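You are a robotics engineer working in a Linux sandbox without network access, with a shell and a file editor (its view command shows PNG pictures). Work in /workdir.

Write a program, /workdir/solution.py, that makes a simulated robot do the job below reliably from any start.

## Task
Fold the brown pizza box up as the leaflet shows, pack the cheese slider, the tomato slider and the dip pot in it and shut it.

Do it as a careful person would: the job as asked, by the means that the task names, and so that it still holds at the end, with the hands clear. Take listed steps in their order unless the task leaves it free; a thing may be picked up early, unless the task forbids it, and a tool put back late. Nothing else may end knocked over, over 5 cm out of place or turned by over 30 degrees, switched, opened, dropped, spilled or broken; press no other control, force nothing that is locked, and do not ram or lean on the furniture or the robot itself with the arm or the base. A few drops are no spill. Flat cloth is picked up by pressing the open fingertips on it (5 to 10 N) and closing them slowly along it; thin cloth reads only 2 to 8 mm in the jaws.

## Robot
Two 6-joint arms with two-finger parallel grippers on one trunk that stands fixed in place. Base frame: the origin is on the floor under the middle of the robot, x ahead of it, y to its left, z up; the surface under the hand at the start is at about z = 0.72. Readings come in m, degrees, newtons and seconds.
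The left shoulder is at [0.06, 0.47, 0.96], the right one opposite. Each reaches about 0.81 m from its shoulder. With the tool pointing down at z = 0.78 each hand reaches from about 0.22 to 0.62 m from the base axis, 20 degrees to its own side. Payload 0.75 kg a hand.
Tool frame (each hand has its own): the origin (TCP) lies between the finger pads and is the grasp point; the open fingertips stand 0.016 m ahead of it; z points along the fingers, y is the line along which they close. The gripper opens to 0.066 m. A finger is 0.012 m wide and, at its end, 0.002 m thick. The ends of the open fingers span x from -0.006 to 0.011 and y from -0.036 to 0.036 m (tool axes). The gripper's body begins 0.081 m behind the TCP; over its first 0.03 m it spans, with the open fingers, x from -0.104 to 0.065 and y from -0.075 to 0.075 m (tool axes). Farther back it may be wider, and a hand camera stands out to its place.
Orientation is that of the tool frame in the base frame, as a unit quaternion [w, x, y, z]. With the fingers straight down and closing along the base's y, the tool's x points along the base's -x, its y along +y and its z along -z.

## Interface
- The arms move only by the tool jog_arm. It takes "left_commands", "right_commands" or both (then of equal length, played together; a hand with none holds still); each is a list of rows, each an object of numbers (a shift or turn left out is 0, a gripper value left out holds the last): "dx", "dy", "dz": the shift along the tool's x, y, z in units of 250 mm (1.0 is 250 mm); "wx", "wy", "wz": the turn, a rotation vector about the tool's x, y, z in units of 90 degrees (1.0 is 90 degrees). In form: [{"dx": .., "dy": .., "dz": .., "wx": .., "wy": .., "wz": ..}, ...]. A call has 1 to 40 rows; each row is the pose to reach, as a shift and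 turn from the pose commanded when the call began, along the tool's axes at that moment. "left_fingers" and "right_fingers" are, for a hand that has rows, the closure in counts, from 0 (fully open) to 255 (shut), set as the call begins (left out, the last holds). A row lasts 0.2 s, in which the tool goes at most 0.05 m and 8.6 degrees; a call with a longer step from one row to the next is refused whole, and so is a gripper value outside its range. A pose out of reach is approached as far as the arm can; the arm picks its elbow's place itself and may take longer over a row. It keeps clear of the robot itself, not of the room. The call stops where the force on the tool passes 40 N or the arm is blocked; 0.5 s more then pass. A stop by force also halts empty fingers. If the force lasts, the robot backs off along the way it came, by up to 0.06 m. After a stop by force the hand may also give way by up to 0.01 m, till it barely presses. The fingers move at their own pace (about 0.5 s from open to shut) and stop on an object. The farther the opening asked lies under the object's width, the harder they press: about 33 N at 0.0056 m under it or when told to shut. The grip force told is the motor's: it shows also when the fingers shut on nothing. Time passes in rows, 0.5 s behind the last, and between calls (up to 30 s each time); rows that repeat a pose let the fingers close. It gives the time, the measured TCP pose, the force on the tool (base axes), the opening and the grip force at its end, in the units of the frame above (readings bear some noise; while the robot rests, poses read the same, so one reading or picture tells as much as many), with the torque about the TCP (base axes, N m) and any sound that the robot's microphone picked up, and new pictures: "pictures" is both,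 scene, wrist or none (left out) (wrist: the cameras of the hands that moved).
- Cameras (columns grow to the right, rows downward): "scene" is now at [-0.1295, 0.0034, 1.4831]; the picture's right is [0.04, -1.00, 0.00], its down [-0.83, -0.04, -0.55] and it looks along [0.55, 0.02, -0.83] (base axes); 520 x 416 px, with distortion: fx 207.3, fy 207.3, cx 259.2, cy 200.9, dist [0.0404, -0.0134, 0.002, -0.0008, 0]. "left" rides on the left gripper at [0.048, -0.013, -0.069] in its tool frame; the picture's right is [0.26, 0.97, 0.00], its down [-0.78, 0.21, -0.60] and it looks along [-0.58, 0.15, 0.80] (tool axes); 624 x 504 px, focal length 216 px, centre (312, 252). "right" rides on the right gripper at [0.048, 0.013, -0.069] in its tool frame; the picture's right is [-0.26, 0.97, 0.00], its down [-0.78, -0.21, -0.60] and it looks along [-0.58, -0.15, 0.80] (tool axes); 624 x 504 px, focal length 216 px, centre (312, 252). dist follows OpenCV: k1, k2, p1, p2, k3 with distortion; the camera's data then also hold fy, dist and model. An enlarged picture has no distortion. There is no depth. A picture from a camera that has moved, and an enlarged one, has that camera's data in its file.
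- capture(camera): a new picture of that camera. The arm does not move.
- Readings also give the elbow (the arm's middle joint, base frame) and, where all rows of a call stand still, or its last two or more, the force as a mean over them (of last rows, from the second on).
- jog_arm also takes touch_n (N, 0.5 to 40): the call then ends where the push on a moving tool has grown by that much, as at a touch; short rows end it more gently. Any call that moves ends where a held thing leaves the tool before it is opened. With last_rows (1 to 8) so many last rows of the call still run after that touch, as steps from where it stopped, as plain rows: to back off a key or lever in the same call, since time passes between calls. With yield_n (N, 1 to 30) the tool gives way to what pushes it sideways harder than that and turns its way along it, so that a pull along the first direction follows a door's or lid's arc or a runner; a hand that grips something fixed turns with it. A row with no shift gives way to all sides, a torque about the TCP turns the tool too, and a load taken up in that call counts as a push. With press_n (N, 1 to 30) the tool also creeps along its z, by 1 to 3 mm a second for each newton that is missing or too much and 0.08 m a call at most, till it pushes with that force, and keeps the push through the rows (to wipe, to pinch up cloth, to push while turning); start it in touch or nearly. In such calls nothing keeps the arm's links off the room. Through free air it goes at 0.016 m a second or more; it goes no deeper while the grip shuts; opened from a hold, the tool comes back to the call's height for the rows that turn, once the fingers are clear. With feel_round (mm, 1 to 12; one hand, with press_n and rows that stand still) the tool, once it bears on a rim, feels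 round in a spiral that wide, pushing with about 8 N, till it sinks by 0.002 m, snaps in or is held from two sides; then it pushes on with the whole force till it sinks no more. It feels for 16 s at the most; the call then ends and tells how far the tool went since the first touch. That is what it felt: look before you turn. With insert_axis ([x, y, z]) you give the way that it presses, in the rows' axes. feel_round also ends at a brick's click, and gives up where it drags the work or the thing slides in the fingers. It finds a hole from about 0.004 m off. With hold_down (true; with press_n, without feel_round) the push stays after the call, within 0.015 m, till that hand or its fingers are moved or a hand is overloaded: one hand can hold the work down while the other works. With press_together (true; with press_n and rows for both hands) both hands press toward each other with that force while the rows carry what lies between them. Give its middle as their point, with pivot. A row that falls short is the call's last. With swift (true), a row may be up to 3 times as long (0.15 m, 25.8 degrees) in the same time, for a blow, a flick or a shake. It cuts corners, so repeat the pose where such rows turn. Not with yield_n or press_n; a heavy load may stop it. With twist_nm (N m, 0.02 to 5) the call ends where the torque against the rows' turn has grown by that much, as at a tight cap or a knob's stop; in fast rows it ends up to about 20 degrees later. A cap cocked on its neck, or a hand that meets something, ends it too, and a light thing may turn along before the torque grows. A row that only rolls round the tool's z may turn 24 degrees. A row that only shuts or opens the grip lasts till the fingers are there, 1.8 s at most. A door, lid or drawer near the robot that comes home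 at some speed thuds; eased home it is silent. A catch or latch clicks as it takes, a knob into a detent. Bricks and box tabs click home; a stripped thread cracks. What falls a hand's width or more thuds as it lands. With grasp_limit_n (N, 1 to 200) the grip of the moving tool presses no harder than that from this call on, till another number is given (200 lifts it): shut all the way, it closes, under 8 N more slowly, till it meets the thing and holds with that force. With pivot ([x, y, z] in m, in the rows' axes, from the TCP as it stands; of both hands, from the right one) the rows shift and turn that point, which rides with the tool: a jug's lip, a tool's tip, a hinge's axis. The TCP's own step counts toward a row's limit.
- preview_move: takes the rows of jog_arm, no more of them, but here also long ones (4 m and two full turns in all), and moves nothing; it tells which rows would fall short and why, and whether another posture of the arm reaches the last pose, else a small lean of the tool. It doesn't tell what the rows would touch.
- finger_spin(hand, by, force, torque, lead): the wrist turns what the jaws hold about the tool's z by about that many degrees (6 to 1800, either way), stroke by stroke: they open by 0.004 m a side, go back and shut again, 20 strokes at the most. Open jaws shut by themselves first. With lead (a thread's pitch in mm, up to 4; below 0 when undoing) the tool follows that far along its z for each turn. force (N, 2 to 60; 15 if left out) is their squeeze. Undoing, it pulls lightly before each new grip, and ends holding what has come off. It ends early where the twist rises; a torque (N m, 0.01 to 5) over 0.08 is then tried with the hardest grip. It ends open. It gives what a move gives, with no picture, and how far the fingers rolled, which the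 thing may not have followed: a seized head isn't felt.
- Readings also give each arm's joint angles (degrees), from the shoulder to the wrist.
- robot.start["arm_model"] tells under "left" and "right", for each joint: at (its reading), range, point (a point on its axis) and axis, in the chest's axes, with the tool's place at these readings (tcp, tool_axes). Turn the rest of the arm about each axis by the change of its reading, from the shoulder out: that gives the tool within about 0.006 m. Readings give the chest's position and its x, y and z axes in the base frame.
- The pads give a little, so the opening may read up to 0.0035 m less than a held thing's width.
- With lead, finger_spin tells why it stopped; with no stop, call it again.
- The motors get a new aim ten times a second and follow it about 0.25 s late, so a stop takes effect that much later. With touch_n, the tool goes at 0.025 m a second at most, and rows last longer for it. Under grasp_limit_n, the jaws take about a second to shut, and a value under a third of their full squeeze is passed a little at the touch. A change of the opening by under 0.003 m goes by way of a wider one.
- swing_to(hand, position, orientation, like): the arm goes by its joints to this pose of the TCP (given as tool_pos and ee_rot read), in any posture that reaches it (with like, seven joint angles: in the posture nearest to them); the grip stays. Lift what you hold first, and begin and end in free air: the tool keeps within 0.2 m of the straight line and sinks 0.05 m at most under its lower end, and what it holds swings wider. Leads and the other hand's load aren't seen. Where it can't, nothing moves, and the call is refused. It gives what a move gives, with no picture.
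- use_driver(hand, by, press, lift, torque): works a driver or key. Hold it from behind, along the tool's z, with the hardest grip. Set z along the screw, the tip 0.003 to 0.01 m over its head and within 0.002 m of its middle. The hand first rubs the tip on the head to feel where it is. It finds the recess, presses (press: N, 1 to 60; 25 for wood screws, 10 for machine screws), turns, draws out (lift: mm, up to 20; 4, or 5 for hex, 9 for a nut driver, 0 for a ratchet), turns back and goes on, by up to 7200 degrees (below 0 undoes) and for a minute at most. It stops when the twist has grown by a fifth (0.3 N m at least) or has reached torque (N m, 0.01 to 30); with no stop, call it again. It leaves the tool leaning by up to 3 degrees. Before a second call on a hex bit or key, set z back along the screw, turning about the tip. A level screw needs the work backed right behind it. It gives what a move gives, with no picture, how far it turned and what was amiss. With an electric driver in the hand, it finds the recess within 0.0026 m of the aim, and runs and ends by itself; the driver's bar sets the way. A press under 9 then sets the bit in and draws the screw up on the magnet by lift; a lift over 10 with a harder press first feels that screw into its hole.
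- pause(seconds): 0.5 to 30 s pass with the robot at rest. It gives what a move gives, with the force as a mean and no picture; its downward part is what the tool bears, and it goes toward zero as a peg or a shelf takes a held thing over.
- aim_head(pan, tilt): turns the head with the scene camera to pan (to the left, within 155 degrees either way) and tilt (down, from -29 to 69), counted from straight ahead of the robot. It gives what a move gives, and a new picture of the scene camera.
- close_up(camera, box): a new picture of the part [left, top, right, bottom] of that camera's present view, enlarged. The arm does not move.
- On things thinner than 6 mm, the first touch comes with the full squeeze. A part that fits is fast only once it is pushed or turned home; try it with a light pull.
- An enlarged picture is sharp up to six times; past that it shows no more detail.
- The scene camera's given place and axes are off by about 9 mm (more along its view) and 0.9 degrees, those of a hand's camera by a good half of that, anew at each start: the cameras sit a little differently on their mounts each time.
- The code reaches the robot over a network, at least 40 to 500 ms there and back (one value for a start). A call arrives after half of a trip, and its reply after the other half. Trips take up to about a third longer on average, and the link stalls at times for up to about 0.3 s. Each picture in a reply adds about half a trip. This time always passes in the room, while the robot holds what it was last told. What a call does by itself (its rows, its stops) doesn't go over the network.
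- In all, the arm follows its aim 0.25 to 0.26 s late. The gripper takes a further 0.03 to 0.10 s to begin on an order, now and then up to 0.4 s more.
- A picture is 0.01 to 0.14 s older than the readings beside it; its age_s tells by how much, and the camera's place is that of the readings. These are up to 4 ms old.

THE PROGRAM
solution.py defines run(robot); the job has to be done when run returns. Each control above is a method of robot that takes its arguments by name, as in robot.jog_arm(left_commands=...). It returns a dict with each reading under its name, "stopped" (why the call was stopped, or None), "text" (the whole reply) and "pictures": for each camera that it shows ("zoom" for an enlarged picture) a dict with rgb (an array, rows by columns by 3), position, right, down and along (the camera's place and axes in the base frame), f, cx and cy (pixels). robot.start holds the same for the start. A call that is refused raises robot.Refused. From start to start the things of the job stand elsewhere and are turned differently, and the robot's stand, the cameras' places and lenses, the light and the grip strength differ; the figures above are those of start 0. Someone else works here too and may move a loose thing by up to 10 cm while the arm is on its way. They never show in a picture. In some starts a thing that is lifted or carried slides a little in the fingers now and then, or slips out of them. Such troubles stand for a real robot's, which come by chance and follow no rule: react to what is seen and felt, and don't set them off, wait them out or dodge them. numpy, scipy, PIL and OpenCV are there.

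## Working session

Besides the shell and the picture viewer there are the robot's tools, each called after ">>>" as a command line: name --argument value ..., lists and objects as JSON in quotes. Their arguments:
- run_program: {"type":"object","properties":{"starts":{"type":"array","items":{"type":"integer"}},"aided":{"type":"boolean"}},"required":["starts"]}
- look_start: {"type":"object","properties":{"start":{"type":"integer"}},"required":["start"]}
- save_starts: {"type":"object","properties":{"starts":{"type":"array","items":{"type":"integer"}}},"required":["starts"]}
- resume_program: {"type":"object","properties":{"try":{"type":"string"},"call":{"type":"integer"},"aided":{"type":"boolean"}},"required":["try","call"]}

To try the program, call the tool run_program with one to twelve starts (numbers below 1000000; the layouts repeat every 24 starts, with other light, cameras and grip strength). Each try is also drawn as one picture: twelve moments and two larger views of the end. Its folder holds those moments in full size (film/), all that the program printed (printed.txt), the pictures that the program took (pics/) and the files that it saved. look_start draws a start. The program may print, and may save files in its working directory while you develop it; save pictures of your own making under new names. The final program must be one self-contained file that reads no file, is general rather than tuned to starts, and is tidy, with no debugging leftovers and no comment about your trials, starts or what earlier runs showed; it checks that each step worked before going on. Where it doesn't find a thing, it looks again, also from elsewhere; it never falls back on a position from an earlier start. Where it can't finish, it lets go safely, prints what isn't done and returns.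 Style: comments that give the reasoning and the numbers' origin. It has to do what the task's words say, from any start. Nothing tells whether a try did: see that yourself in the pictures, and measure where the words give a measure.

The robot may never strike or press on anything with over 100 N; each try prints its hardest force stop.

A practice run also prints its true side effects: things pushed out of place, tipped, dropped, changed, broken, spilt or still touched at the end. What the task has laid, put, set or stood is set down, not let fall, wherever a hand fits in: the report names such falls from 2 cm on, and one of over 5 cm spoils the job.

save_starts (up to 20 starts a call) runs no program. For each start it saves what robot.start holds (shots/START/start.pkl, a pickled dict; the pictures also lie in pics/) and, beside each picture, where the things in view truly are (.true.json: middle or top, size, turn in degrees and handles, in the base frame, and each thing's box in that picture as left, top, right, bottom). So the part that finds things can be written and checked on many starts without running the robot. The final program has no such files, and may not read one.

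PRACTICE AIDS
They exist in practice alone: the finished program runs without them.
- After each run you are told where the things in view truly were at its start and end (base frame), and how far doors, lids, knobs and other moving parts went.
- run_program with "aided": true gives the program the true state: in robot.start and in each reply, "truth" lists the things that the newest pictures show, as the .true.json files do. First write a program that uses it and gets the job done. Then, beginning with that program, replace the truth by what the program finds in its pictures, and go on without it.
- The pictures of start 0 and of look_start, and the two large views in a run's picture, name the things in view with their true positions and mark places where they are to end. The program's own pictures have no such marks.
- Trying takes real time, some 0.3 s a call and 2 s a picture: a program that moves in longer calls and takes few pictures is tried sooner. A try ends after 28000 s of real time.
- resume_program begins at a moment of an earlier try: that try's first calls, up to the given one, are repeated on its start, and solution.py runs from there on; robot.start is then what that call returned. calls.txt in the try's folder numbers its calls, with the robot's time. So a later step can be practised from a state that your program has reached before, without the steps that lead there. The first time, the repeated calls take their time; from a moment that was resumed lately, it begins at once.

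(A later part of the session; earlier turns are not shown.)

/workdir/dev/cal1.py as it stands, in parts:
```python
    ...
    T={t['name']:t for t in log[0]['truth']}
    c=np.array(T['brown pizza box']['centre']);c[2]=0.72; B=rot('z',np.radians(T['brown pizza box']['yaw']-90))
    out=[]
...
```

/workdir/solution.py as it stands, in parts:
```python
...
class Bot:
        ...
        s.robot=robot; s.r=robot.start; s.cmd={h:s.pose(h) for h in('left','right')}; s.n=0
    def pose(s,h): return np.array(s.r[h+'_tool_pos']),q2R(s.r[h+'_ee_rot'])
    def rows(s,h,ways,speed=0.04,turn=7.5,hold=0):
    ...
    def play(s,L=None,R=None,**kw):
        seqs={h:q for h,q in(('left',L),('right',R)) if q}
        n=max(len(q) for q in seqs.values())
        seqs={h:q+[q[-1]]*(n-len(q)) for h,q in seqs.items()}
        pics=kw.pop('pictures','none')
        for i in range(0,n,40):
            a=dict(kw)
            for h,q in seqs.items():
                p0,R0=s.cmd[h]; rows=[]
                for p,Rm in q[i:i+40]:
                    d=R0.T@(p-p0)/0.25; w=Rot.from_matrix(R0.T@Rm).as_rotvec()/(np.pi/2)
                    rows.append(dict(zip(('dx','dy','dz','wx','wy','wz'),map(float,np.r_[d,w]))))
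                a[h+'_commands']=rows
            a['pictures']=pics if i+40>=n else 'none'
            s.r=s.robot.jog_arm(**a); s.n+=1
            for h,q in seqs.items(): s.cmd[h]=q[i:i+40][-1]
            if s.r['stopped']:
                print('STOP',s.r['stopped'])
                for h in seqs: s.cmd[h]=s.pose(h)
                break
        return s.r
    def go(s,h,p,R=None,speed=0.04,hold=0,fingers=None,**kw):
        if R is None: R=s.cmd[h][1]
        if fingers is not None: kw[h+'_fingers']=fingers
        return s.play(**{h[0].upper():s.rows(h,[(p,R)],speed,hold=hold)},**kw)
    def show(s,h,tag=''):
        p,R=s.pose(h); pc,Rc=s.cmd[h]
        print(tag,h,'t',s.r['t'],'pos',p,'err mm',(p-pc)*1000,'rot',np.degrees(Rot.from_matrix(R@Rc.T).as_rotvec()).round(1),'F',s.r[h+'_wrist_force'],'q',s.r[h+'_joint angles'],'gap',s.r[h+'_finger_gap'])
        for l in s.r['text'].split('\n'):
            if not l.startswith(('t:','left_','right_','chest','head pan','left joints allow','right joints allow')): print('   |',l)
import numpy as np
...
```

View /workdir/v/m.png

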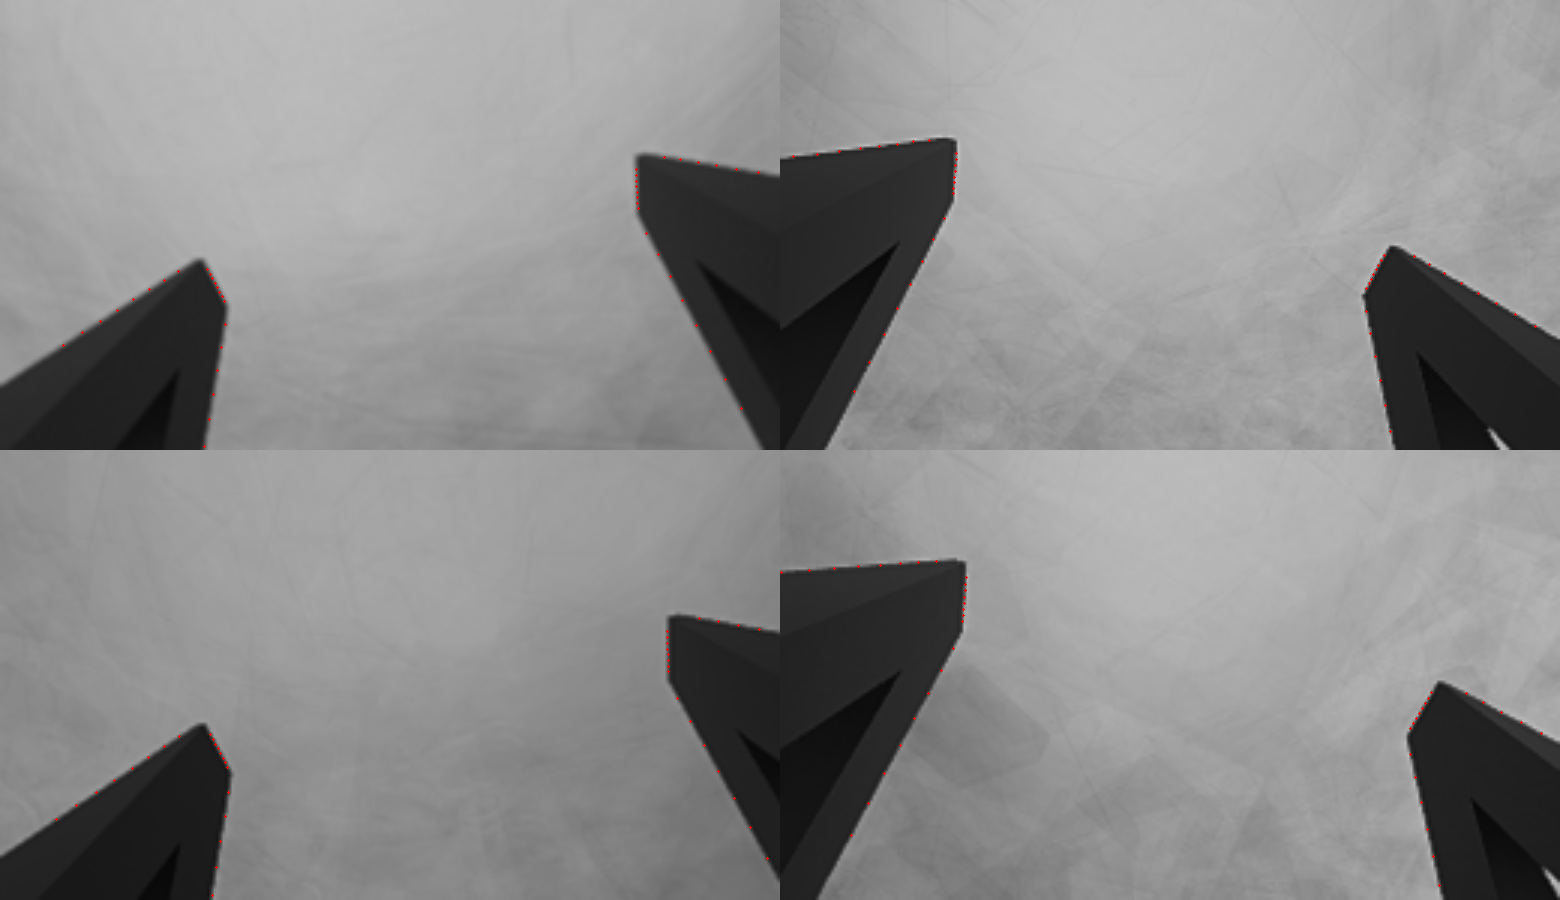

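```bash
cd /workdir && cat > dev/core1.py <<'EOF'
import numpy as np, cv2, pickle, json
from scipy.spatial.transform import Rotation as Rot
from scipy.optimize import least_squares
from scipy.ndimage import map_coordinates
np.set_printoptions(precision=1, suppress=True, linewidth=200)
HANDS=('left','right'); TABLE=0.72
def unit(v): v=np.asarray(v,float); return v/np.linalg.norm(v)
def rot(axis,a):
    c,s=np.cos(a),np.sin(a)
    if axis=='x': return np.array([[1,0,0],[0,c,-s],[0,s,c]])
    if axis=='y': return np.array([[c,0,s],[0,1,0],[-s,0,c]])
    return np.array([[c,-s,0],[s,c,0],[0,0,1]])
def expm(v): return cv2.Rodrigues(np.asarray(v,float))[0]
def logm(R): return Rot.from_matrix(R).as_rotvec()
def frame(z,y):
    z=unit(z); y=np.asarray(y,float); y=unit(y-z*(y@z)); return np.column_stack([np.cross(y,z),y,z])
DOWN=frame([0,0,-1],[0,1,0]); UP=np.array([0,0,1.])
SH={'left':np.array([0.06,0.47,0.96]),'right':np.array([0.06,-0.47,0.96])}
SG={'left':np.array([-1,1,1,-1,1,-1.]),'right':np.ones(6)}
L1=np.array([0.05955,0,0.3]); L2=0.3; L3=0.1997
TOOL=np.array([[0,0,1],[0,1,0],[-1,0,0.]])
LIM=np.radians([[-175,175],[-104,70],[2,178],[-175,175],[-105,126],[-175,175]])
def chain(h,q):
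    A=[];P=[]; p=SH[h].copy(); R=np.eye(3)
    A.append(R[:,2]);P.append(p);R=R@rot('z',q[0])
    A.append(R[:,1]);P.append(p);R=R@rot('y',q[1]); p=p+R@L1
    A.append(R[:,1]);P.append(p);R=R@rot('y',q[2]-np.pi/2); p=p+R[:,0]*L2
    A.append(R[:,0]);P.append(p);R=R@rot('x',q[3])
    A.append(R[:,1]);P.append(p);R=R@rot('y',q[4])
    A.append(R[:,0]);P.append(p);R=R@rot('x',q[5]); p=p+R[:,0]*L3
    return np.array(A),np.array(P),p,R@TOOL
def fk(h,q): return chain(h,q)[2:]
def ik(h,p,R,near=None):
    Rw=R@TOOL.T; w=np.asarray(p)-Rw[:,0]*L3-SH[h]
    q0=np.arctan2(w[1],w[0]); r=np.hypot(w[0],w[1]); d=np.hypot(r,w[2]); l1=np.linalg.norm(L1); off=np.arctan2(L1[0],L1[2])
    c=(l1*l1+d*d-L2*L2)/(2*l1*d)
    if abs(c)>1: return None
    q1=np.pi/2-np.arctan2(w[2],r)-np.arccos(c)-off
    e=np.array([l1*np.sin(q1+off),l1*np.cos(q1+off)])
    q2=np.arctan2(r-e[0],w[2]-e[1])-q1
    M=(rot('z',q0)@rot('y',q1+q2-np.pi/2)).T@Rw
    out=[]
    for s in(1,-1):
        q4=s*np.arccos(np.clip(M[0,0],-1,1)); q3=np.arctan2(s*M[1,0],-s*M[2,0]); q5=np.arctan2(s*M[0,1],s*M[0,2])
        out.append(np.array([q0,q1,q2,q3,q4,q5]))
    if near is None: return out[0]
    return min(out,key=lambda q:abs(q-near).sum())
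def margin(q): return -99 if q is None else np.degrees(np.min(np.minimum(q-LIM[:,0],LIM[:,1]-q)))
TIP=np.array([0.0033,0,0.0155])
def mount0(h):
    s=1 if h=='right' else -1
    R=Rot.from_matrix(np.array([[-0.256*s,-0.7757,-0.5768],[0.9667,-0.2054*s,-0.153*s],[0,-0.597,0.8022]])).as_matrix()
    return R,np.array([0.048,0.013*s,-0.0695])
HALF=[(204.8,0),(204.8,35),None,(207.5,38),(207.5,68),None,(204.8,72),(204.8,94),(146.5,94),None,(147,99),(147,140),(129,150.2),(88.2,150.2),(88.2,151.7),(-88.2,151.7),(-88.2,150.2),(-129,150.2),(-147,140),(-147,99),None,
(-152,96),(-158,108),(-172,121),(-204,135.6),(-292,135.6),(-312,92.3),(-319.8,92.3),(-319.8,88),(-367,78),(-367,0)]
def outline(step=4):
    P=[];N=[]
    for a,b in zip(HALF[:-1],HALF[1:]):
        if a is None or b is None: continue
        a=np.array(a,float);b=np.array(b,float);L=np.linalg.norm(b-a)
        if L<8: continue
        d=(b-a)/L;n=np.array([d[1],-d[0]])
        for t in np.arange(3,L-2,step):
            for s in(1,-1): P.append((a+d*t)*[1,s]);N.append(n*[1,s])
    return np.array(P)/1000,np.array(N)
def chroma(rgb):
    a=cv2.GaussianBlur(rgb.astype(np.float32),(0,0),0.7)
    return (a[...,0]-a[...,2])/(a.sum(-1)+30)
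def proj(K,R,t,X):
    d=(X-t)@R; return d[...,:2]/d[...,2:]*K[0]+K[1:]
def boxT(b): return rot('z',b[2]),np.array([b[0],b[1],TABLE])
def edges(view,R,t,r):
    K,C,V=view['K'],view['C'],view['V']; P,N=outline(); H,W=C.shape
    z=np.where(((t[:2]-P)*N).sum(1)>0,0.0005,0.003)
    X=np.c_[P,z]; u=proj(K,R,t,X); T=proj(K,R,t,X+np.c_[N[:,1],-N[:,0],0*z]*0.001)-u; o=proj(K,R,t,X+np.c_[N,0*z]*0.001)-u
    n=np.c_[T[:,1],-T[:,0]]; n/=np.linalg.norm(n,axis=1)[:,None]; n*=np.sign((n*o).sum(1))[:,None]
    s=np.arange(-r-3,r+3.01,0.5); S=u[:,None]+n[:,None]*s[None,:,None]
    ok=(u[:,0]>4)&(u[:,0]<W-4)&(u[:,1]>4)&(u[:,1]<H-4)&(((X-t)@R)[:,2]>0.02)
    c=map_coordinates(C,[S[...,1]-0.5,S[...,0]-0.5],order=1); v=map_coordinates(V,[S[...,1]-0.5,S[...,0]-0.5],order=1)
    g=c[:,4:-8]-c[:,8:-4]; vm=np.minimum(v[:,:-12],v[:,12:]); g=g*(vm>55)
    k=g.argmax(1); i=np.arange(len(k)); ok&=(g[i,k]>0.05)&(k>0)&(k<g.shape[1]-1)
    kk=np.clip(k,1,g.shape[1]-2); a,b,cc=g[i,kk-1],g[i,kk],g[i,kk+1]; sub=np.clip(0.5*(a-cc)/(a-2*b+cc-1e-9),-1,1)
    m=u+n*(s[6:-6][kk]+sub*0.5)[:,None]
    return X[ok],m[ok],n[ok]
def finger_pts(gap):
    X=[];T=[]
    for s in(1,-1):
        g=gap/2; A0=np.array([0.0082,s*(g+0.0015),TIP[2]]); C0=np.array([-0.0016,s*g,TIP[2]])
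        a=np.array([0.2,s*0.45,-1]); c=np.array([-0.35,s*0.1,-1])
        for p0,p1 in((A0+a*0.003,A0+a*0.022),(C0+[0.0078,0,0],C0+[0.0015,0,0]),(C0+c*0.003,C0+c*0.03)):
            for t in np.linspace(0,1,8): X.append(p0+(p1-p0)*t);T.append(unit(p1-p0))
    return np.array(X),np.array(T)
def finger_edges(gray,K,R,t,gap,r):
    X,T=finger_pts(gap); u=proj(K,R,t,X); d=proj(K,R,t,X+T*1e-4)-u; n=np.c_[d[:,1],-d[:,0]]; n/=np.linalg.norm(n,axis=1)[:,None]
    inside=proj(K,R,t,np.c_[X[:,0]*0+0.002,np.sign(X[:,1])*(gap/2+0.006),X[:,2]*0-0.004]); n*=np.sign(((u-inside)*n).sum(1))[:,None]
    s=np.arange(-r-1,r+1.01,0.25); S=u[:,None]+n[:,None]*s[None,:,None]
    c=map_coordinates(gray,[S[...,1]-0.5,S[...,0]-0.5],order=1); g=c[:,8:]-c[:,:-8]
    k=g.argmax(1); w=np.clip(g-0.6*g.max(1)[:,None],0,None)*(abs(np.arange(g.shape[1])-k[:,None])<8)
    off=(w*s[4:-4]).sum(1)/(w.sum(1)+1e-9); ok=g.max(1)>25
    return X[ok],(u+n*off[:,None])[ok],n[ok]
def mount(h,c):
    R,t=mount0(h); return expm(c[6:9])@R,t+c[9:12]
def campose(h,c,q):
    p,R=fk(h,q+c[:6]); Rm,tm=mount(h,c); return R@Rm,p+R@tm
PRI=np.r_[np.radians([1,1,1,3,2,3]),np.radians([0.6]*3),[0.005]*3]
def bundle(views,cal,box,reach,boxsig=(0.02,0.02,0.03)):
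    x=np.r_[cal['left'],cal['right'],box]; part={'left':slice(0,12),'right':slice(12,24)}; b0=np.array(box)
    def inbox(v,x):
        R,t=campose(v['h'],x[part[v['h']]],v['q']); B,c=boxT(x[24:]); return B.T@R,B.T@(t-c)
    mean={h:(np.mean([v['G'] for v in views if v['h']==h],0),[v['K'] for v in views if v['h']==h][0]) for h in HANDS if any(v['h']==h for v in views)}
    for r in reach:
        M=[edges(v,*inbox(v,x),r) for v in views]
        Fm={h:finger_edges(G,K,*mount(h,x[part[h]]),0.0659,r) for h,(G,K) in mean.items()}
        def res(x):
            o=[((proj(v['K'],*inbox(v,x),X)-m)*n).sum(1) for v,(X,m,n) in zip(views,M)]
            o+=[3*((proj(mean[h][1],*mount(h,x[part[h]]),X)-m)*n).sum(1) for h,(X,m,n) in Fm.items()]
            return np.concatenate(o)
        x=least_squares(lambda x:np.r_[res(x),x[:12]/PRI*2,x[12:24]/PRI*2,(x[24:]-b0)/boxsig],x,loss='cauchy',f_scale=max(0.7,r/5),x_scale=np.r_[PRI,PRI,0.01,0.01,0.01],max_nfev=15).x
    return {h:x[part[h]] for h in HANDS},x[24:],np.median(abs(res(x))),[len(m[0]) for m in M]
class Bot:
    def __init__(s,robot):
        s.robot=robot; s.r=robot.start; s.cal={h:np.zeros(12) for h in HANDS}; s.n=0
        s.cmd={h:s.read(h) for h in HANDS}; s.goal={h:s.pose(h) for h in HANDS}; s.qc={h:s.q(h) for h in HANDS}; s.log=open('log.txt','w')
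    def say(s,*a): print(*a,file=s.log,flush=True)
    def read(s,h):
        q=s.r[h+'_ee_rot']; return np.array(s.r[h+'_tool_pos']),Rot.from_quat([q[1],q[2],q[3],q[0]]).as_matrix()
    def q(s,h):
        q=np.radians(np.delete(np.array(s.r[h+'_joint angles'],float),2))*SG[h]
        for _ in range(2):
            A,P,p,R=chain(h,q); J=np.r_[np.cross(A,p-P).T/0.0001,A.T/0.0012,np.eye(6)/0.0005]
            pr,Rr=s.read(h); q=q+np.linalg.lstsq(J,np.r_[(pr-p)/0.0001,logm(Rr@R.T)/0.0012,np.zeros(6)],rcond=None)[0]
        return q
    def pose(s,h):
        p,R=fk(h,s.q(h)+s.cal[h][:6]); return p+R@TIP,R
    def view(s,h):
        p=s.r['pictures'][h]
        return dict(h=h,q=s.q(h),K=np.array([p['f'],p['cx'],p['cy']]),C=chroma(p['rgb']),V=p['rgb'].max(-1).astype(np.float32),G=p['rgb'].mean(-1))
    def sync(s,h):
        p,R=fk(h,s.qc[h]+s.cal[h][:6]); s.goal[h]=(p+R@TIP,R)
    def line(s,h,ways,speed=0.04,turn=7.0,hold=0):
        p,R=s.goal[h]; out=[]
        for (p1,R1) in ways:
            p1=np.asarray(p1,float); R1=R if R1 is None else R1; rv=logm(R.T@R1)
            n=max(1,int(np.ceil(max(np.linalg.norm(p1-p)/speed,np.degrees(np.linalg.norm(rv))/turn))))
            for k in range(1,n+1): out.append((p+(p1-p)*k/n,R@expm(rv*k/n)))
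            p,R=p1,R1
        return out+[out[-1]]*hold
    def play(s,left=None,right=None,**kw):
        seqs={h:q for h,q in(('left',left),('right',right)) if q}
        n=max(len(q) for q in seqs.values())
        seqs={h:q+[q[-1]]*(n-len(q)) for h,q in seqs.items()}
        pics=kw.pop('pictures','none')
        for i in range(0,n,40):
            a=dict(kw); last={}
            for h,seq in seqs.items():
                p0,R0=s.cmd[h]; rows=[]; q=s.qc[h]
                for p,R in seq[i:i+40]:
                    qn=ik(h,p-R@TIP,R,q+s.cal[h][:6])
                    if qn is None: raise RuntimeError(f'unreachable {h} {p*1000}')
                    q=qn-s.cal[h][:6]; pc,Rc=fk(h,q)
                    rows.append(dict(zip(('dx','dy','dz','wx','wy','wz'),map(float,np.r_[R0.T@(pc-p0)/0.25,logm(R0.T@Rc)/(np.pi/2)]))))
                a[h+'_commands']=rows; last[h]=(q,(pc,Rc),(p,R))
            a['pictures']=pics if i+40>=n else 'none'
            s.r=s.robot.jog_arm(**a); s.n+=1
            for h in seqs: s.qc[h],s.cmd[h],s.goal[h]=last[h]
            for l in s.r['text'].split('\n'):
                if not l.startswith(('t:','left_','right_','chest','head pan','left joints allow','right joints allow')): s.say('   |',s.n,l)
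            if s.r['stopped']:
                s.say('STOP',s.n,s.r['stopped'])
                for h in seqs: s.cmd[h]=s.read(h); s.qc[h]=s.q(h); s.goal[h]=s.pose(h)
                break
        return s.r
    def go(s,h,p,R=None,speed=0.04,hold=0,fingers=None,**kw):
        if fingers is not None: kw[h+'_fingers']=fingers
        return s.play(**{h:s.line(h,[(p,R)],speed,hold=hold)},**kw)
    def cap(s,cam):
        r=s.robot.capture(camera=cam); s.n+=1; return r
    def show(s,h,tag=''):
        p,R=s.pose(h); pc,Rc=s.goal[h]; B,c=boxT(s.box)
        s.say(s.n,tag,h[0],'tip',B.T@(p-c)*1000,'err',B.T@(p-pc)*1000,'rot',np.degrees(B.T@logm(R@Rc.T)),'F',B.T@s.r[h+'_wrist_force'],'gap',round(s.r[h+'_finger_gap']*1000,1))
    def truth(s,r=None):
        T={t['name'].replace('brown pizza box','').strip() or 'box':t for t in (r or s.r).get('truth',[])}
        ab=lambda k:''.join(w[0] for w in k.split()).upper() if ' ' in k else k
        o=' '.join(f"{ab(k)}={t['now']:.0f}" for k,t in sorted(T.items()) if 'now' in t and abs(t['now'])>0.4)
        s.say('    T',s.n,T['box']['centre'],T['box']['yaw']-90,T['box']['tilt'],o) if 'box' in T else s.say('    T',o)
        return T
    def save(s,name):
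        d={k:v for k,v in s.__dict__.items() if k not in('robot','r','log')}
        pickle.dump(d,open(f'state_{name}.pkl','wb')); s.say('STATE',name,'call',s.n)
def cal_views(b,h,count,rng):
    B,c=boxT(b.box); out=[]
    while len(out)<count:
        p=c+B@[rng.uniform(-0.08,0.16),rng.uniform(-0.03,0.25),rng.uniform(0.11,0.18)]
        if p[0]<0.3: continue
        o=unit((p-SH[h])*[1,1,0])
        z=unit(-UP+o*rng.uniform(-0.2,1.1)+np.cross(UP,o)*rng.uniform(-0.7,0.7))
        R=frame(z,np.cross(UP,o))@rot('z',rng.uniform(-2.0,2.0))
        q=ik(h,p-R@TIP,R)
        if margin(q)<8 or q[4]<0.45 or q[2]<0.4: continue
        cam=p+R@[0.045,0,-0.085]; look=R@unit([-0.2,0,0.95])
        if look[2]>-0.6: continue
        hit=B.T@(cam+look*(TABLE-cam[2])/look[2]-c)
        if abs(hit[1])>0.06 or not -0.03<hit[0]<0.12: continue
        out.append((q[5],p,R))
    return [o[1:] for o in sorted(out,key=lambda o:o[0])]
PARK={'left':[0.35,0.33,0.98],'right':[0.27,-0.45,1.05]}
def calibrate(b):
    views=[]; rng=np.random.default_rng(0)
    for h,o in(('left','right'),('right','left')):
        b.go(o,b.goal[o][0]*[1,1,0]+[0,0,1.03],DOWN); b.go(o,PARK[o],DOWN)
        for p,R in cal_views(b,h,7,rng):
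            b.go(h,p,R,hold=3,pictures='wrist'); views.append(b.view(h))
            b.sync(h); b.cal,b.box,e,n=bundle(views,b.cal,b.box,(30,20,12,6,3) if sum(v['h']==h for v in views)<4 else (8,3)); b.sync(h)
    b.say('cal',e,n,b.box*[1000,1000,57.3])
    for h in HANDS: b.say(h,b.cal[h]*np.r_[[57.3]*9,[1000]*3])
EOF
cat > dev/build.py <<'EOF'
import sys,pickle,base64
# build.py out-files... [--state path]
a=sys.argv[1:]; st=None
if '--state' in a: i=a.index('--state'); st=a[i+1]; a=a[:i]+a[i+2:]
s=''.join(open(f).read()+'\n' for f in a)
if st: s+="\nimport base64\nSTATE=pickle.loads(base64.b64decode('%s'))\n"%base64.b64encode(open(st,'rb').read()).decode()
else: s+="\nSTATE=None\n"
open('/workdir/solution.py','w').write(s)
if st: print('resume call',pickle.load(open(st,'rb'))['n'])
EOF
cat > dev/e4.py <<'EOF'
def run(robot):
    b=Bot(robot)
    T=b.truth(); b.box=np.array([*T['box']['centre'][:2],np.radians(T['box']['yaw']-90)])
    calibrate(b)
    B,c=boxT(b.box); W=lambda *p:c+B@np.array(p)/1000
    b.go('right',W(40,-20,100),B@DOWN,fingers=255)
    b.save('cal')
    # press test on the base
    b.go('right',W(40,-20,20),hold=3); b.show('right')
    for z in (12,8,5,3,1,-1,-3,-5,-7,-10,-13,-7,0,6,12):
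        b.go('right',W(40,-20,z),hold=3); b.show('right',f'z={z}')
    b.go('right',W(40,-20,-5),speed=0.002,touch_n=3); b.show('right','touch')
    b.go('right',b.goal['right'][0],hold=3); b.show('right','same')
    b.go('right',b.goal['right'][0]+[0,0,0.02],hold=3); b.show('right','up')
    for d in ((3,0,0),(3,0,0),(3,0,0),(-3,0,0),(-3,0,0),(-3,0,0),(0,3,0),(0,3,0),(0,3,0),(0,-3,0),(0,-3,0),(0,-3,0)):
        b.go('right',b.goal['right'][0]+B@d/1000,hold=2); b.show('right',str(d))
    b.go('right',W(40,-20,8),hold=2)
    b.go('right',W(40,-20,-3),hold=2); b.show('right','press')
    b.go('right',W(40,20,-3),hold=2,speed=0.005,pictures='both'); b.show('right','drag'); b.truth()
    b.go('right',W(40,20,-3),B@rot('z',0.15)@DOWN,hold=2,speed=0.005); b.show('right','twist'); b.truth()
EOF
python3 dev/build.py dev/core1.py dev/e4.py
```

```text
(no output)
```

>>> run_program --starts '[5]' --aided true

```text
start 5: the program crashed; ended at 26 s after 9 calls; force stops 0; side effects: none; picture: runs/010_start5/film.png
truly, at the start (base frame, m): brown pizza box middle [0.385, -0.107, 0.721], turned 133.0 degrees; cheese slider middle [0.586, 0.17, 0.745], turned 40.0 degrees; brown pizza box inside top [0.383, -0.108, 0.723], turned 133.0 degrees; tomato slider middle [0.53, 0.238, 0.745], turned 80.0 degrees; dip pot middle [0.642, 0.103, 0.738], turned 40.0 degrees; brown pizza box left side middle [0.47, -0.197, 0.721], turned to 0.0 degrees (shut 90.0, open 0.0); brown pizza box back wall middle [0.298, -0.189, 0.721], turned to -0.0 degrees (shut 90.0, open 0.0); brown pizza box left back ear middle [0.384, -0.278, 0.721], turned to 0.0 degrees (shut 90.0, open 0.0); brown pizza box front wall middle [0.472, -0.025, 0.721], turned to -0.0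 degrees (shut 90.0, open 0.0); brown pizza box right side middle [0.3, -0.017, 0.721], turned to 0.0 degrees (shut 90.0, open 0.0); brown pizza box left front ear middle [0.555, -0.117, 0.721], turned to -0.0 degrees (shut 90.0, open 0.0); brown pizza box right back ear middle [0.214, -0.097, 0.721], turned to 0.0 degrees (shut 90.0, open 0.0); brown pizza box wall top middle [0.494, -0.004, 0.721], turned to -0.0 degrees (shut 90.0, open 0.0); brown pizza box lid middle [0.215, -0.267, 0.721], turned to 0.0 degrees (shut 90.0, open 0.0); brown pizza box inner wall middle [0.516, 0.017, 0.721], turned to -0.0 degrees (shut 90.0, open 0.0); brown pizza box right front ear middle [0.385, 0.064, 0.721], turned to -0.0 degrees (shut 90.0, open 0.0)
truly, at the end (base frame, m): brown pizza box middle [0.385, -0.107, 0.721], turned 133.0 degrees; cheese slider middle [0.586, 0.17, 0.745], turned 40.0 degrees; brown pizza box inside top [0.383, -0.108, 0.723], turned 133.0 degrees; tomato slider middle [0.53, 0.238, 0.745], turned 80.0 degrees; brown pizza box right front ear middle [0.385, 0.064, 0.721], turned to -0.0 degrees (shut 90.0, open 0.0); brown pizza box wall top middle [0.494, -0.004, 0.721], turned to -0.0 degrees (shut 90.0, open 0.0); brown pizza box front wall middle [0.472, -0.025, 0.721], turned to -0.0 degrees (shut 90.0, open 0.0); brown pizza box inner wall middle [0.516, 0.017, 0.721], turned to -0.0 degrees (shut 90.0, open 0.0); brown pizza box right side middle [0.3, -0.017, 0.721], turned to 0.0 degrees (shut 90.0, open 0.0); order tray middle [0.586, 0.17, 0.724], turned 40.0 degrees; brown pizza box left front ear middle [0.555, -0.117, 0.721], turned to -0.0 degrees (shut 90.0, open 0.0); brown pizza box right back ear middle [0.214, -0.097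, 0.721], turned to 0.0 degrees (shut 90.0, open 0.0); brown pizza box left side middle [0.47, -0.197, 0.721], turned to 0.0 degrees (shut 90.0, open 0.0); brown pizza box back wall middle [0.298, -0.189, 0.721], turned to -0.0 degrees (shut 90.0, open 0.0); pizza box leaflet middle [0.509, -0.453, 0.853], turned -144.0 degrees; brown pizza box left lid wing middle [0.29, -0.352, 0.721], turned to 0.0 degrees (shut 90.0, open 0.0)
truly, parts that move: brown pizza box left side turns from 90 (shut) to 0 (open) degrees: 0 at the start, 0 to 0 on the way, 0 at the end; brown pizza box back wall turns from 90 (shut) to 0 (open) degrees: -0 at the start, -0 to -0 on the way, -0 at the end; brown pizza box left back ear turns from 90 (shut) to 0 (open) degrees: 0 at the start, 0 to 0 on the way, 0 at the end; brown pizza box front wall turns from 90 (shut) to 0 (open) degrees: -0 at the start, -0 to -0 on the way, -0 at the end; brown pizza box right side turns from 90 (shut) to 0 (open) degrees: 0 at the start, 0 to 0 on the way, 0 at the end; brown pizza box left front ear turns from 90 (shut) to 0 (open) degrees: -0 at the start, -0 to -0 on the way, -0 at the end; brown pizza box right back ear turns from 90 (shut) to 0 (open) degrees: 0 at the start, 0 to 0 on the way, 0 at the end; brown pizza box wall top turns from 90 (shut) to 0 (open) degrees: -0 at the start, -0 to -0 on the way, -0 at the end
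Traceback (most recent call last):
  File "solution.py", line 220, in run
    calibrate(b)
    ~~~~~~~~~^^^
  File "solution.py", line 210, in calibrate
    b.go(o,b.goal[o][0]*[1,1,0]+[0,0,1.03],DOWN); b.go(o,PARK[o],DOWN)
    ~~~~^^^^^^^^^^^^^^^^^^^^^^^^^^^^^^^^^^^^^^^^
  File "solution.py", line 175, in go
    return s.play(**{h:s.line(h,[(p,R)],speed,hold=hold)},**kw)
           ~~~~~~^^^^^^^^^^^^^^^^^^^^^^^^^^^^^^^^^^^^^^^^^^^^^^
  File "solution.py", line 159, in play
    if qn is None: raise RuntimeError(f'unreachable {h} {p*1000}')
                   ^^^^^^^^^^^^^^^^^^^^^^^^^^^^^^^^^^^^^^^^^^^^^^^
RuntimeError: unreachable left [ 415.9   63.2 1030. ]
```

```bash
cd /workdir; d=$(ls -d runs/* | tail -1); cat $d/log.txt; tail -3 $d/calls.txt
```

```text
    T 0 [0.385, -0.107, 0.721] 43.0 0 
7 19.5 s jog_arm
8 22.4 s jog_arm
9 25.6 s jog_arm
```

```bash
cd /workdir && python3 - <<'EOF'
s=open('dev/core1.py').read()
s=s.replace("""    def play(s,left""","""    def arc(s,h,p,R,speed=0.04,turn=7.0,hold=0,flip=False):
        q0=s.qc[h]+s.cal[h][:6]; q1=ik(h,np.asarray(p)-R@TIP,R,q0 if flip else None)
        if q1 is None: raise RuntimeError(f'unreachable {h} {np.asarray(p)*1000}')
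        P=[fk(h,q0+(q1-q0)*t) for t in np.linspace(0,1,21)]
        n=int(np.ceil(20*max(max(np.linalg.norm(a[0]-b[0])/speed,np.degrees(np.linalg.norm(logm(a[1].T@b[1])))/turn) for a,b in zip(P,P[1:]))+1e-6))
        out=[fk(h,q0+(q1-q0)*k/n) for k in range(1,n+1)]; out=[(p+R@TIP,R) for p,R in out]
        return out+[out[-1]]*hold
    def fly(s,h,p,R,speed=0.04,hold=0,fingers=None,**kw):
        if fingers is not None: kw[h+'_fingers']=fingers
        return s.play(**{h:s.arc(h,p,R,speed,hold=hold)},**kw)
    def play(s,left""")
s=s.replace("b.go(o,b.goal[o][0]*[1,1,0]+[0,0,1.03],DOWN); b.go(o,PARK[o],DOWN)","b.fly(o,PARK[o],DOWN)")
s=s.replace("b.go(h,p,R,hold=3,pictures='wrist')","b.fly(h,p,R,hold=3,pictures='wrist')")
s=s.replace("'right':[0.27,-0.45,1.05]","'right':[0.27,-0.42,1.0]")
open('dev/core1.py','w').write(s)
EOF
sed -i "s/b.go('right',W(40,-20,100),B@DOWN,fingers=255)/b.fly('right',W(40,-20,100),B@DOWN,fingers=255)/" dev/e4.py
python3 dev/build.py dev/core1.py dev/e4.py
```

```text
(no output)
```

>>> run_program --starts '[5]' --aided true

```text
start 5: the program ran to its end; ended at 129 s after 52 calls; force stops 0; side effects: slider box is still touched; picture: runs/011_start5/film.png
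truly, at the start (base frame, m): brown pizza box middle [0.385, -0.107, 0.721], turned 133.0 degrees; cheese slider middle [0.586, 0.17, 0.745], turned 40.0 degrees; brown pizza box inside top [0.383, -0.108, 0.723], turned 133.0 degrees; tomato slider middle [0.53, 0.238, 0.745], turned 80.0 degrees; dip pot middle [0.642, 0.103, 0.738], turned 40.0 degrees; brown pizza box left side middle [0.47, -0.197, 0.721], turned to 0.0 degrees (shut 90.0, open 0.0); brown pizza box back wall middle [0.298, -0.189, 0.721], turned to -0.0 degrees (shut 90.0, open 0.0); brown pizza box left back ear middle [0.384, -0.278, 0.721], turned to 0.0 degrees (shut 90.0, open 0.0); brown pizza box front wall middle [0.472, -0.025, 0.721], turned to -0.0 degrees (shut 90.0, open 0.0); brown pizza box right side middle [0.3, -0.017, 0.721], turned to 0.0 degrees (shut 90.0, open 0.0); brown pizza box left front ear middle [0.555, -0.117, 0.721], turned to -0.0 degrees (shut 90.0, open 0.0); brown pizza box right back ear middle [0.214, -0.097, 0.721], turned to 0.0 degrees (shut 90.0, open 0.0); brown pizza box wall top middle [0.494, -0.004, 0.721], turned to -0.0 degrees (shut 90.0, open 0.0); brown pizza box lid middle [0.215, -0.267, 0.721], turned to 0.0 degrees (shut 90.0, open 0.0); brown pizza box inner wall middle [0.516, 0.017, 0.721], turned to -0.0 degrees (shut 90.0, open 0.0); brown pizza box right front ear middle [0.385, 0.064, 0.721], turned to -0.0 degrees (shut 90.0, open 0.0)
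truly, at the end (base frame, m): brown pizza box middle [0.378, -0.098, 0.721], turned 135.0 degrees; cheese slider middle [0.586, 0.17, 0.745], turned 40.0 degrees; brown pizza box inside top [0.377, -0.099, 0.723], turned 135.0 degrees; tomato slider middle [0.53, 0.238, 0.745], turned 80.0 degrees; dip pot middle [0.642, 0.103, 0.738], turned 40.0 degrees; brown pizza box front wall middle [0.463, -0.015, 0.721], turned to 0.0 degrees (shut 90.0, open 0.0); brown pizza box wall top middle [0.485, 0.007, 0.721], turned to -0.0 degrees (shut 90.0, open 0.0); brown pizza box left side middle [0.465, -0.187, 0.722], turned to 0.0 degrees (shut 90.0, open 0.0); brown pizza box right side middle [0.291, -0.01, 0.722], turned to 0.0 degrees (shut 90.0, open 0.0); brown pizza box inner wall middle [0.507, 0.028, 0.721], turned to -0.0 degrees (shut 90.0, open 0.0); brown pizza box left front ear middle [0.549, -0.104, 0.722], turned to 0.0 degrees (shut 90.0, open 0.0); brown pizza box right front ear middle [0.375, 0.073, 0.722], turned to 0.0 degrees (shut 90.0, open 0.0); brown pizza box back wall middle [0.293, -0.182, 0.721], turned to 0.0 degrees (shut 90.0, open 0.0); brown pizza box left back ear middle [0.381, -0.269, 0.722], turned to 0.0 degrees (shut 90.0, open 0.0); brown pizza box right back ear middle [0.207, -0.092, 0.722], turned to 0.0 degrees (shut 90.0, open 0.0); brown pizza box lid middle [0.211, -0.262, 0.721], turned to -0.0 degrees (shut 90.0, open 0.0)
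truly, parts that move: brown pizza box left side turns from 90 (shut) to 0 (open) degrees: 0 at the start, 0 to 0 on the way, 0 at the end; brown pizza box back wall turns from 90 (shut) to 0 (open) degrees: -0 at the start, -0 to -0 on the way, 0 at the end; brown pizza box left back ear turns from 90 (shut) to 0 (open) degrees: 0 at the start, 0 to 0 on the way, 0 at the end; brown pizza box front wall turns from 90 (shut) to 0 (open) degrees: -0 at the start, -0 to -0 on the way, 0 at the end; brown pizza box right side turns from 90 (shut) to 0 (open) degrees: 0 at the start, 0 to 0 on the way, 0 at the end; brown pizza box left front ear turns from 90 (shut) to 0 (open) degrees: -0 at the start, -0 to -0 on the way, 0 at the end; brown pizza box right back ear turns from 90 (shut) to 0 (open) degrees: 0 at the start, 0 to 0 on the way, 0 at the end; brown pizza box wall top turns from 90 (shut) to 0 (open) degrees: -0 at the start, -0 to -0 on the way, -0 at the end
```

```bash
cd /workdir; d=$(ls -d runs/* | tail -1); cat $d/log.txt; tail -3 $d/calls.txt
```

```text
    T 0 [0.385, -0.107, 0.721] 43.0 0 
cal 0.3252039760991443 [16, 150, 64, 79, 242, 133, 121, 94, 53, 91, 69, 47, 124, 48] [ 389.7 -107.8   42.7]
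left [ 0.5  0.4 -0.3 -1.1 -1.  -2.9 -0.5  0.6 -0.3  1.5 -0.7 -1.6]
right [-1.3  0.2 -0.4  2.3  0.5 -3.  -0.  -0.4  0.   5.7 -2.9 -0.1]
STATE cal call 17
18  r tip [ 44.9 -18.2  24. ] err [4.9 1.8 4. ] rot [ 0.1 -0.6  0.2] F [-0.7  0.5  2.1] gap 0.0
19 z=12 r tip [ 44.8 -18.5  16.4] err [4.8 1.5 4.4] rot [ 0.  -0.6  0.2] F [-1.   0.4  1. ] gap 0.0
20 z=8 r tip [ 45.  -18.5  13. ] err [5.  1.5 5. ] rot [ 0.  -0.6  0.2] F [-0.2  0.3  1.5] gap 0.0
21 z=5 r tip [ 44.2 -18.5   9. ] err [4.2 1.5 4. ] rot [ 0.  -0.4  0.2] F [-0.4  0.3  1.6] gap 0.0
22 z=3 r tip [ 45.  -18.9   8.2] err [5.  1.1 5.2] rot [-0.  -0.7  0.1] F [-0.7 -0.3  1.1] gap 0.0
23 z=1 r tip [ 43.7 -19.1   5.5] err [3.7 0.9 4.5] rot [ 0.  -0.4  0.1] F [-1.3  0.7  0.8] gap 0.0
24 z=-1 r tip [ 44.5 -18.9   4.9] err [4.5 1.1 5.9] rot [-0.1 -0.6  0.1] F [1.  0.  1.5] gap 0.0
25 z=-3 r tip [ 43.9 -19.1   3.5] err [3.9 0.9 6.5] rot [-0.  -0.5  0.1] F [-2.8  0.5  5.5] gap 0.0
26 z=-5 r tip [ 43.9 -19.1   3.5] err [3.9 0.9 8.5] rot [-0.  -0.5  0.1] F [-7.  -0.8  8.5] gap 0.0
27 z=-7 r tip [ 44.  -19.2   3.4] err [ 4.   0.8 10.4] rot [-0.1 -0.5  0.1] F [-5.7 -0.2 10.6] gap 0.0
28 z=-10 r tip [ 44.1 -19.2   3.4] err [ 4.1  0.8 13.4] rot [-0.1 -0.5  0.1] F [-10.4  -0.8  14.3] gap 0.0
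29 z=-13 r tip [ 44.4 -19.2   3.4] err [ 4.4  0.8 16.4] rot [-0.1 -0.5  0.1] F [-9.7 -0.2 16.1] gap 0.0
30 z=-7 r tip [ 44.4 -19.1   3.4] err [ 4.4  0.9 10.4] rot [-0.1 -0.6  0.1] F [-7.   0.1 12.4] gap 0.0
31 z=0 r tip [ 44.3 -19.1   3.5] err [4.3 0.9 3.5] rot [-0.1 -0.5  0.1] F [-0.5  1.3  3.5] gap 0.0
32 z=6 r tip [ 42.3 -19.1   3.6] err [ 2.3  0.9 -2.4] rot [-0.1  0.   0.1] F [ 3.7  0.6 -0.8] gap 0.0
33 z=12 r tip [ 38.8 -19.2   3.6] err [-1.2  0.8 -8.4] rot [-0.1  0.8  0.1] F [ 7.1  0.  -3.1] gap 0.0
   | 34 stopped in row 8 (right hand): the force on the tool changed by as much as was asked; the commanded pose now lies on the row's line, as far along as the tool got
STOP 34 stopped in row 8 (right hand): the force on the tool changed by as much as was asked; the commanded pose now lies on the row's line, as far along as the tool got
34 touch r tip [ 41.6 -19.    3.4] err [0. 0. 0.] rot [0. 0. 0.] F [-0.4  0.3 -0.8] gap 0.0
35 same r tip [ 41.3 -19.1   3.4] err [-0.2 -0.1 -0.1] rot [-0.  0. -0.] F [5.3 0.8 2.6] gap 0.0
36 up r tip [ 37.8 -19.4  15.4] err [-3.8 -0.4 -8. ] rot [-0.   0.8 -0. ] F [ 4.6  1.6 -3.2] gap 0.0
37 (3, 0, 0) r tip [ 39.6 -19.4  18.9] err [-5.  -0.3 -4.5] rot [-0.   0.8 -0. ] F [-2.5 -1.7 -0.7] gap 0.0
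38 (3, 0, 0) r tip [ 45.1 -19.1  24.7] err [-2.5 -0.1  1.3] rot [-0.   0.2 -0. ] F [-5.7 -0.4  0.5] gap 0.0
39 (3, 0, 0) r tip [ 48.7 -19.2  26.1] err [-1.9 -0.1  2.6] rot [-0.  -0.1 -0.1] F [-5.9 -0.3  0.6] gap 0.0
40 (-3, 0, 0) r tip [ 47.1 -19.   24.3] err [-0.5  0.   0.8] rot [-0.  0. -0.] F [ 4.3 -0.5  0.1] gap 0.0
41 (-3, 0, 0) r tip [ 44.2 -19.2  20.8] err [-0.4 -0.1 -2.6] rot [-0.   0.3 -0. ] F [ 4.   0.5 -1.7] gap 0.0
42 (-3, 0, 0) r tip [ 39.  -19.5  15.4] err [-2.5 -0.4 -8. ] rot [-0.   0.8 -0. ] F [ 6.5 -0.  -1.9] gap 0.0
43 (0, 3, 0) r tip [ 38.  -19.7  14.6] err [-3.6 -3.7 -8.8] rot [-0.1  1.  -0. ] F [ 7.  -0.2 -2. ] gap 0.0
44 (0, 3, 0) r tip [ 37.8 -16.9  14.9] err [-3.8 -3.9 -8.5] rot [-0.   0.9  0. ] F [ 4.5 -0.3 -2.4] gap 0.0
45 (0, 3, 0) r tip [ 37.8 -14.2  15.2] err [-3.7 -4.2 -8.2] rot [-0.   0.9  0.1] F [ 3.   0.3 -1.5] gap 0.0
46 (0, -3, 0) r tip [ 37.9 -14.2  15.4] err [-3.7 -1.1 -8. ] rot [-0.   0.9  0. ] F [ 5.9  0.2 -1.8] gap 0.0
47 (0, -3, 0) r tip [ 37.8 -14.3  15.6] err [-3.8  1.7 -7.8] rot [-0.   0.9  0.1] F [ 3.4  0.7 -1.1] gap 0.0
48 (0, -3, 0) r tip [ 37.9 -17.8  16.1] err [-3.7  1.2 -7.3] rot [-0.   0.9 -0. ] F [ 4.8  0.6 -2.8] gap 0.0
50 press r tip [ 41.3 -18.3   3.7] err [1.3 1.7 6.7] rot [ 0.  -0.4 -0. ] F [-2.1  0.6  0.9] gap 0.0
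51 drag r tip [41.5 10.   3.4] err [  1.5 -10.    6.4] rot [-0.3 -0.3 -0.5] F [-5.4 -2.1  3.9] gap 0.0
    T 51 [0.378, -0.098, 0.721] 45.0 0 
52 twist r tip [41.8 11.   3.6] err [ 1.8 -9.   6.6] rot [-0.4 -0.4 -1.3] F [-2.9 -1.8  6.5] gap 0.0
    T 52 [0.378, -0.098, 0.721] 45.0 0 
50 123.9 s jog_arm
51 126.7 s jog_arm
52 128.5 s jog_arm
```

```bash
cd /workdir && head -18 runs/011_start5/calls.txt | tr '\n' ';'; cat > dev/e5.py <<'EOF'
def run(robot):
    b=Bot(robot); b.box=np.zeros(3); rng=np.random.default_rng(0); log=[]
    def jrows(h,qs): return [(p+R@TIP,R) for p,R in (fk(h,q) for q in qs)]
    for k,(r,z,tilt,side) in enumerate([(0.35,0.88,0,0),(0.5,0.85,0,0.3),(0.62,0.85,0.6,0),(0.7,0.86,1.0,-0.3)]):
        tg={}
        for h,az in(('left',-0.5),('right',0.95)):
            o=np.array([np.cos(az),np.sin(az),0]); tg[h]=b.arc(h,SH[h]*[1,1,0]+o*r+UP*z,frame(-UP+o*tilt+np.cross(UP,o)*side,np.cross(UP,o)),hold=1)
        b.play(**tg)
        q0={h:b.qc[h].copy() for h in HANDS}; cur=np.zeros(6)
        for i in range(12):
            if i<8: nxt=np.where(cur>0,-1,1)*np.where(rng.random(6)<0.7,1,-1)*np.radians(1.6); nxt=np.where(nxt*cur>0,cur+np.sign(cur)*np.radians(0.5),nxt)
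            else: nxt=cur+rng.choice([-1,1],6)*np.radians(rng.uniform(0.3,2,6))
            n=[1,4,2,8][i%4]
            b.play(**{h:jrows(h,[q0[h]+cur+(nxt-cur)*(j+1)/n for j in range(n)]) for h in HANDS})
            log.append((k,n,nxt-cur,{h:(b.qc[h].copy(),b.q(h)) for h in HANDS})); cur=nxt
        b.r=robot.pause(seconds=2); log.append((k,0,cur*0,{h:(b.qc[h].copy(),b.q(h)) for h in HANDS}))
    pickle.dump(log,open('log.pkl','wb'))
EOF
python3 dev/build.py dev/core1.py dev/e5.py
```

```text
1 2.5 s jog_arm;2 5.8 s jog_arm;3 9.1 s jog_arm;4 11.9 s jog_arm;5 16.4 s jog_arm;6 19.8 s jog_arm;7 22.5 s jog_arm;8 25.7 s jog_arm;9 31.8 s jog_arm;10 37.4 s jog_arm;11 43.1 s jog_arm;12 49.4 s jog_arm;13 55.3 s jog_arm;14 59.5 s jog_arm;15 65.5 s jog_arm;16 70.6 s jog_arm;17 74.6 s jog_arm;18 76.3 s jog_arm;
```

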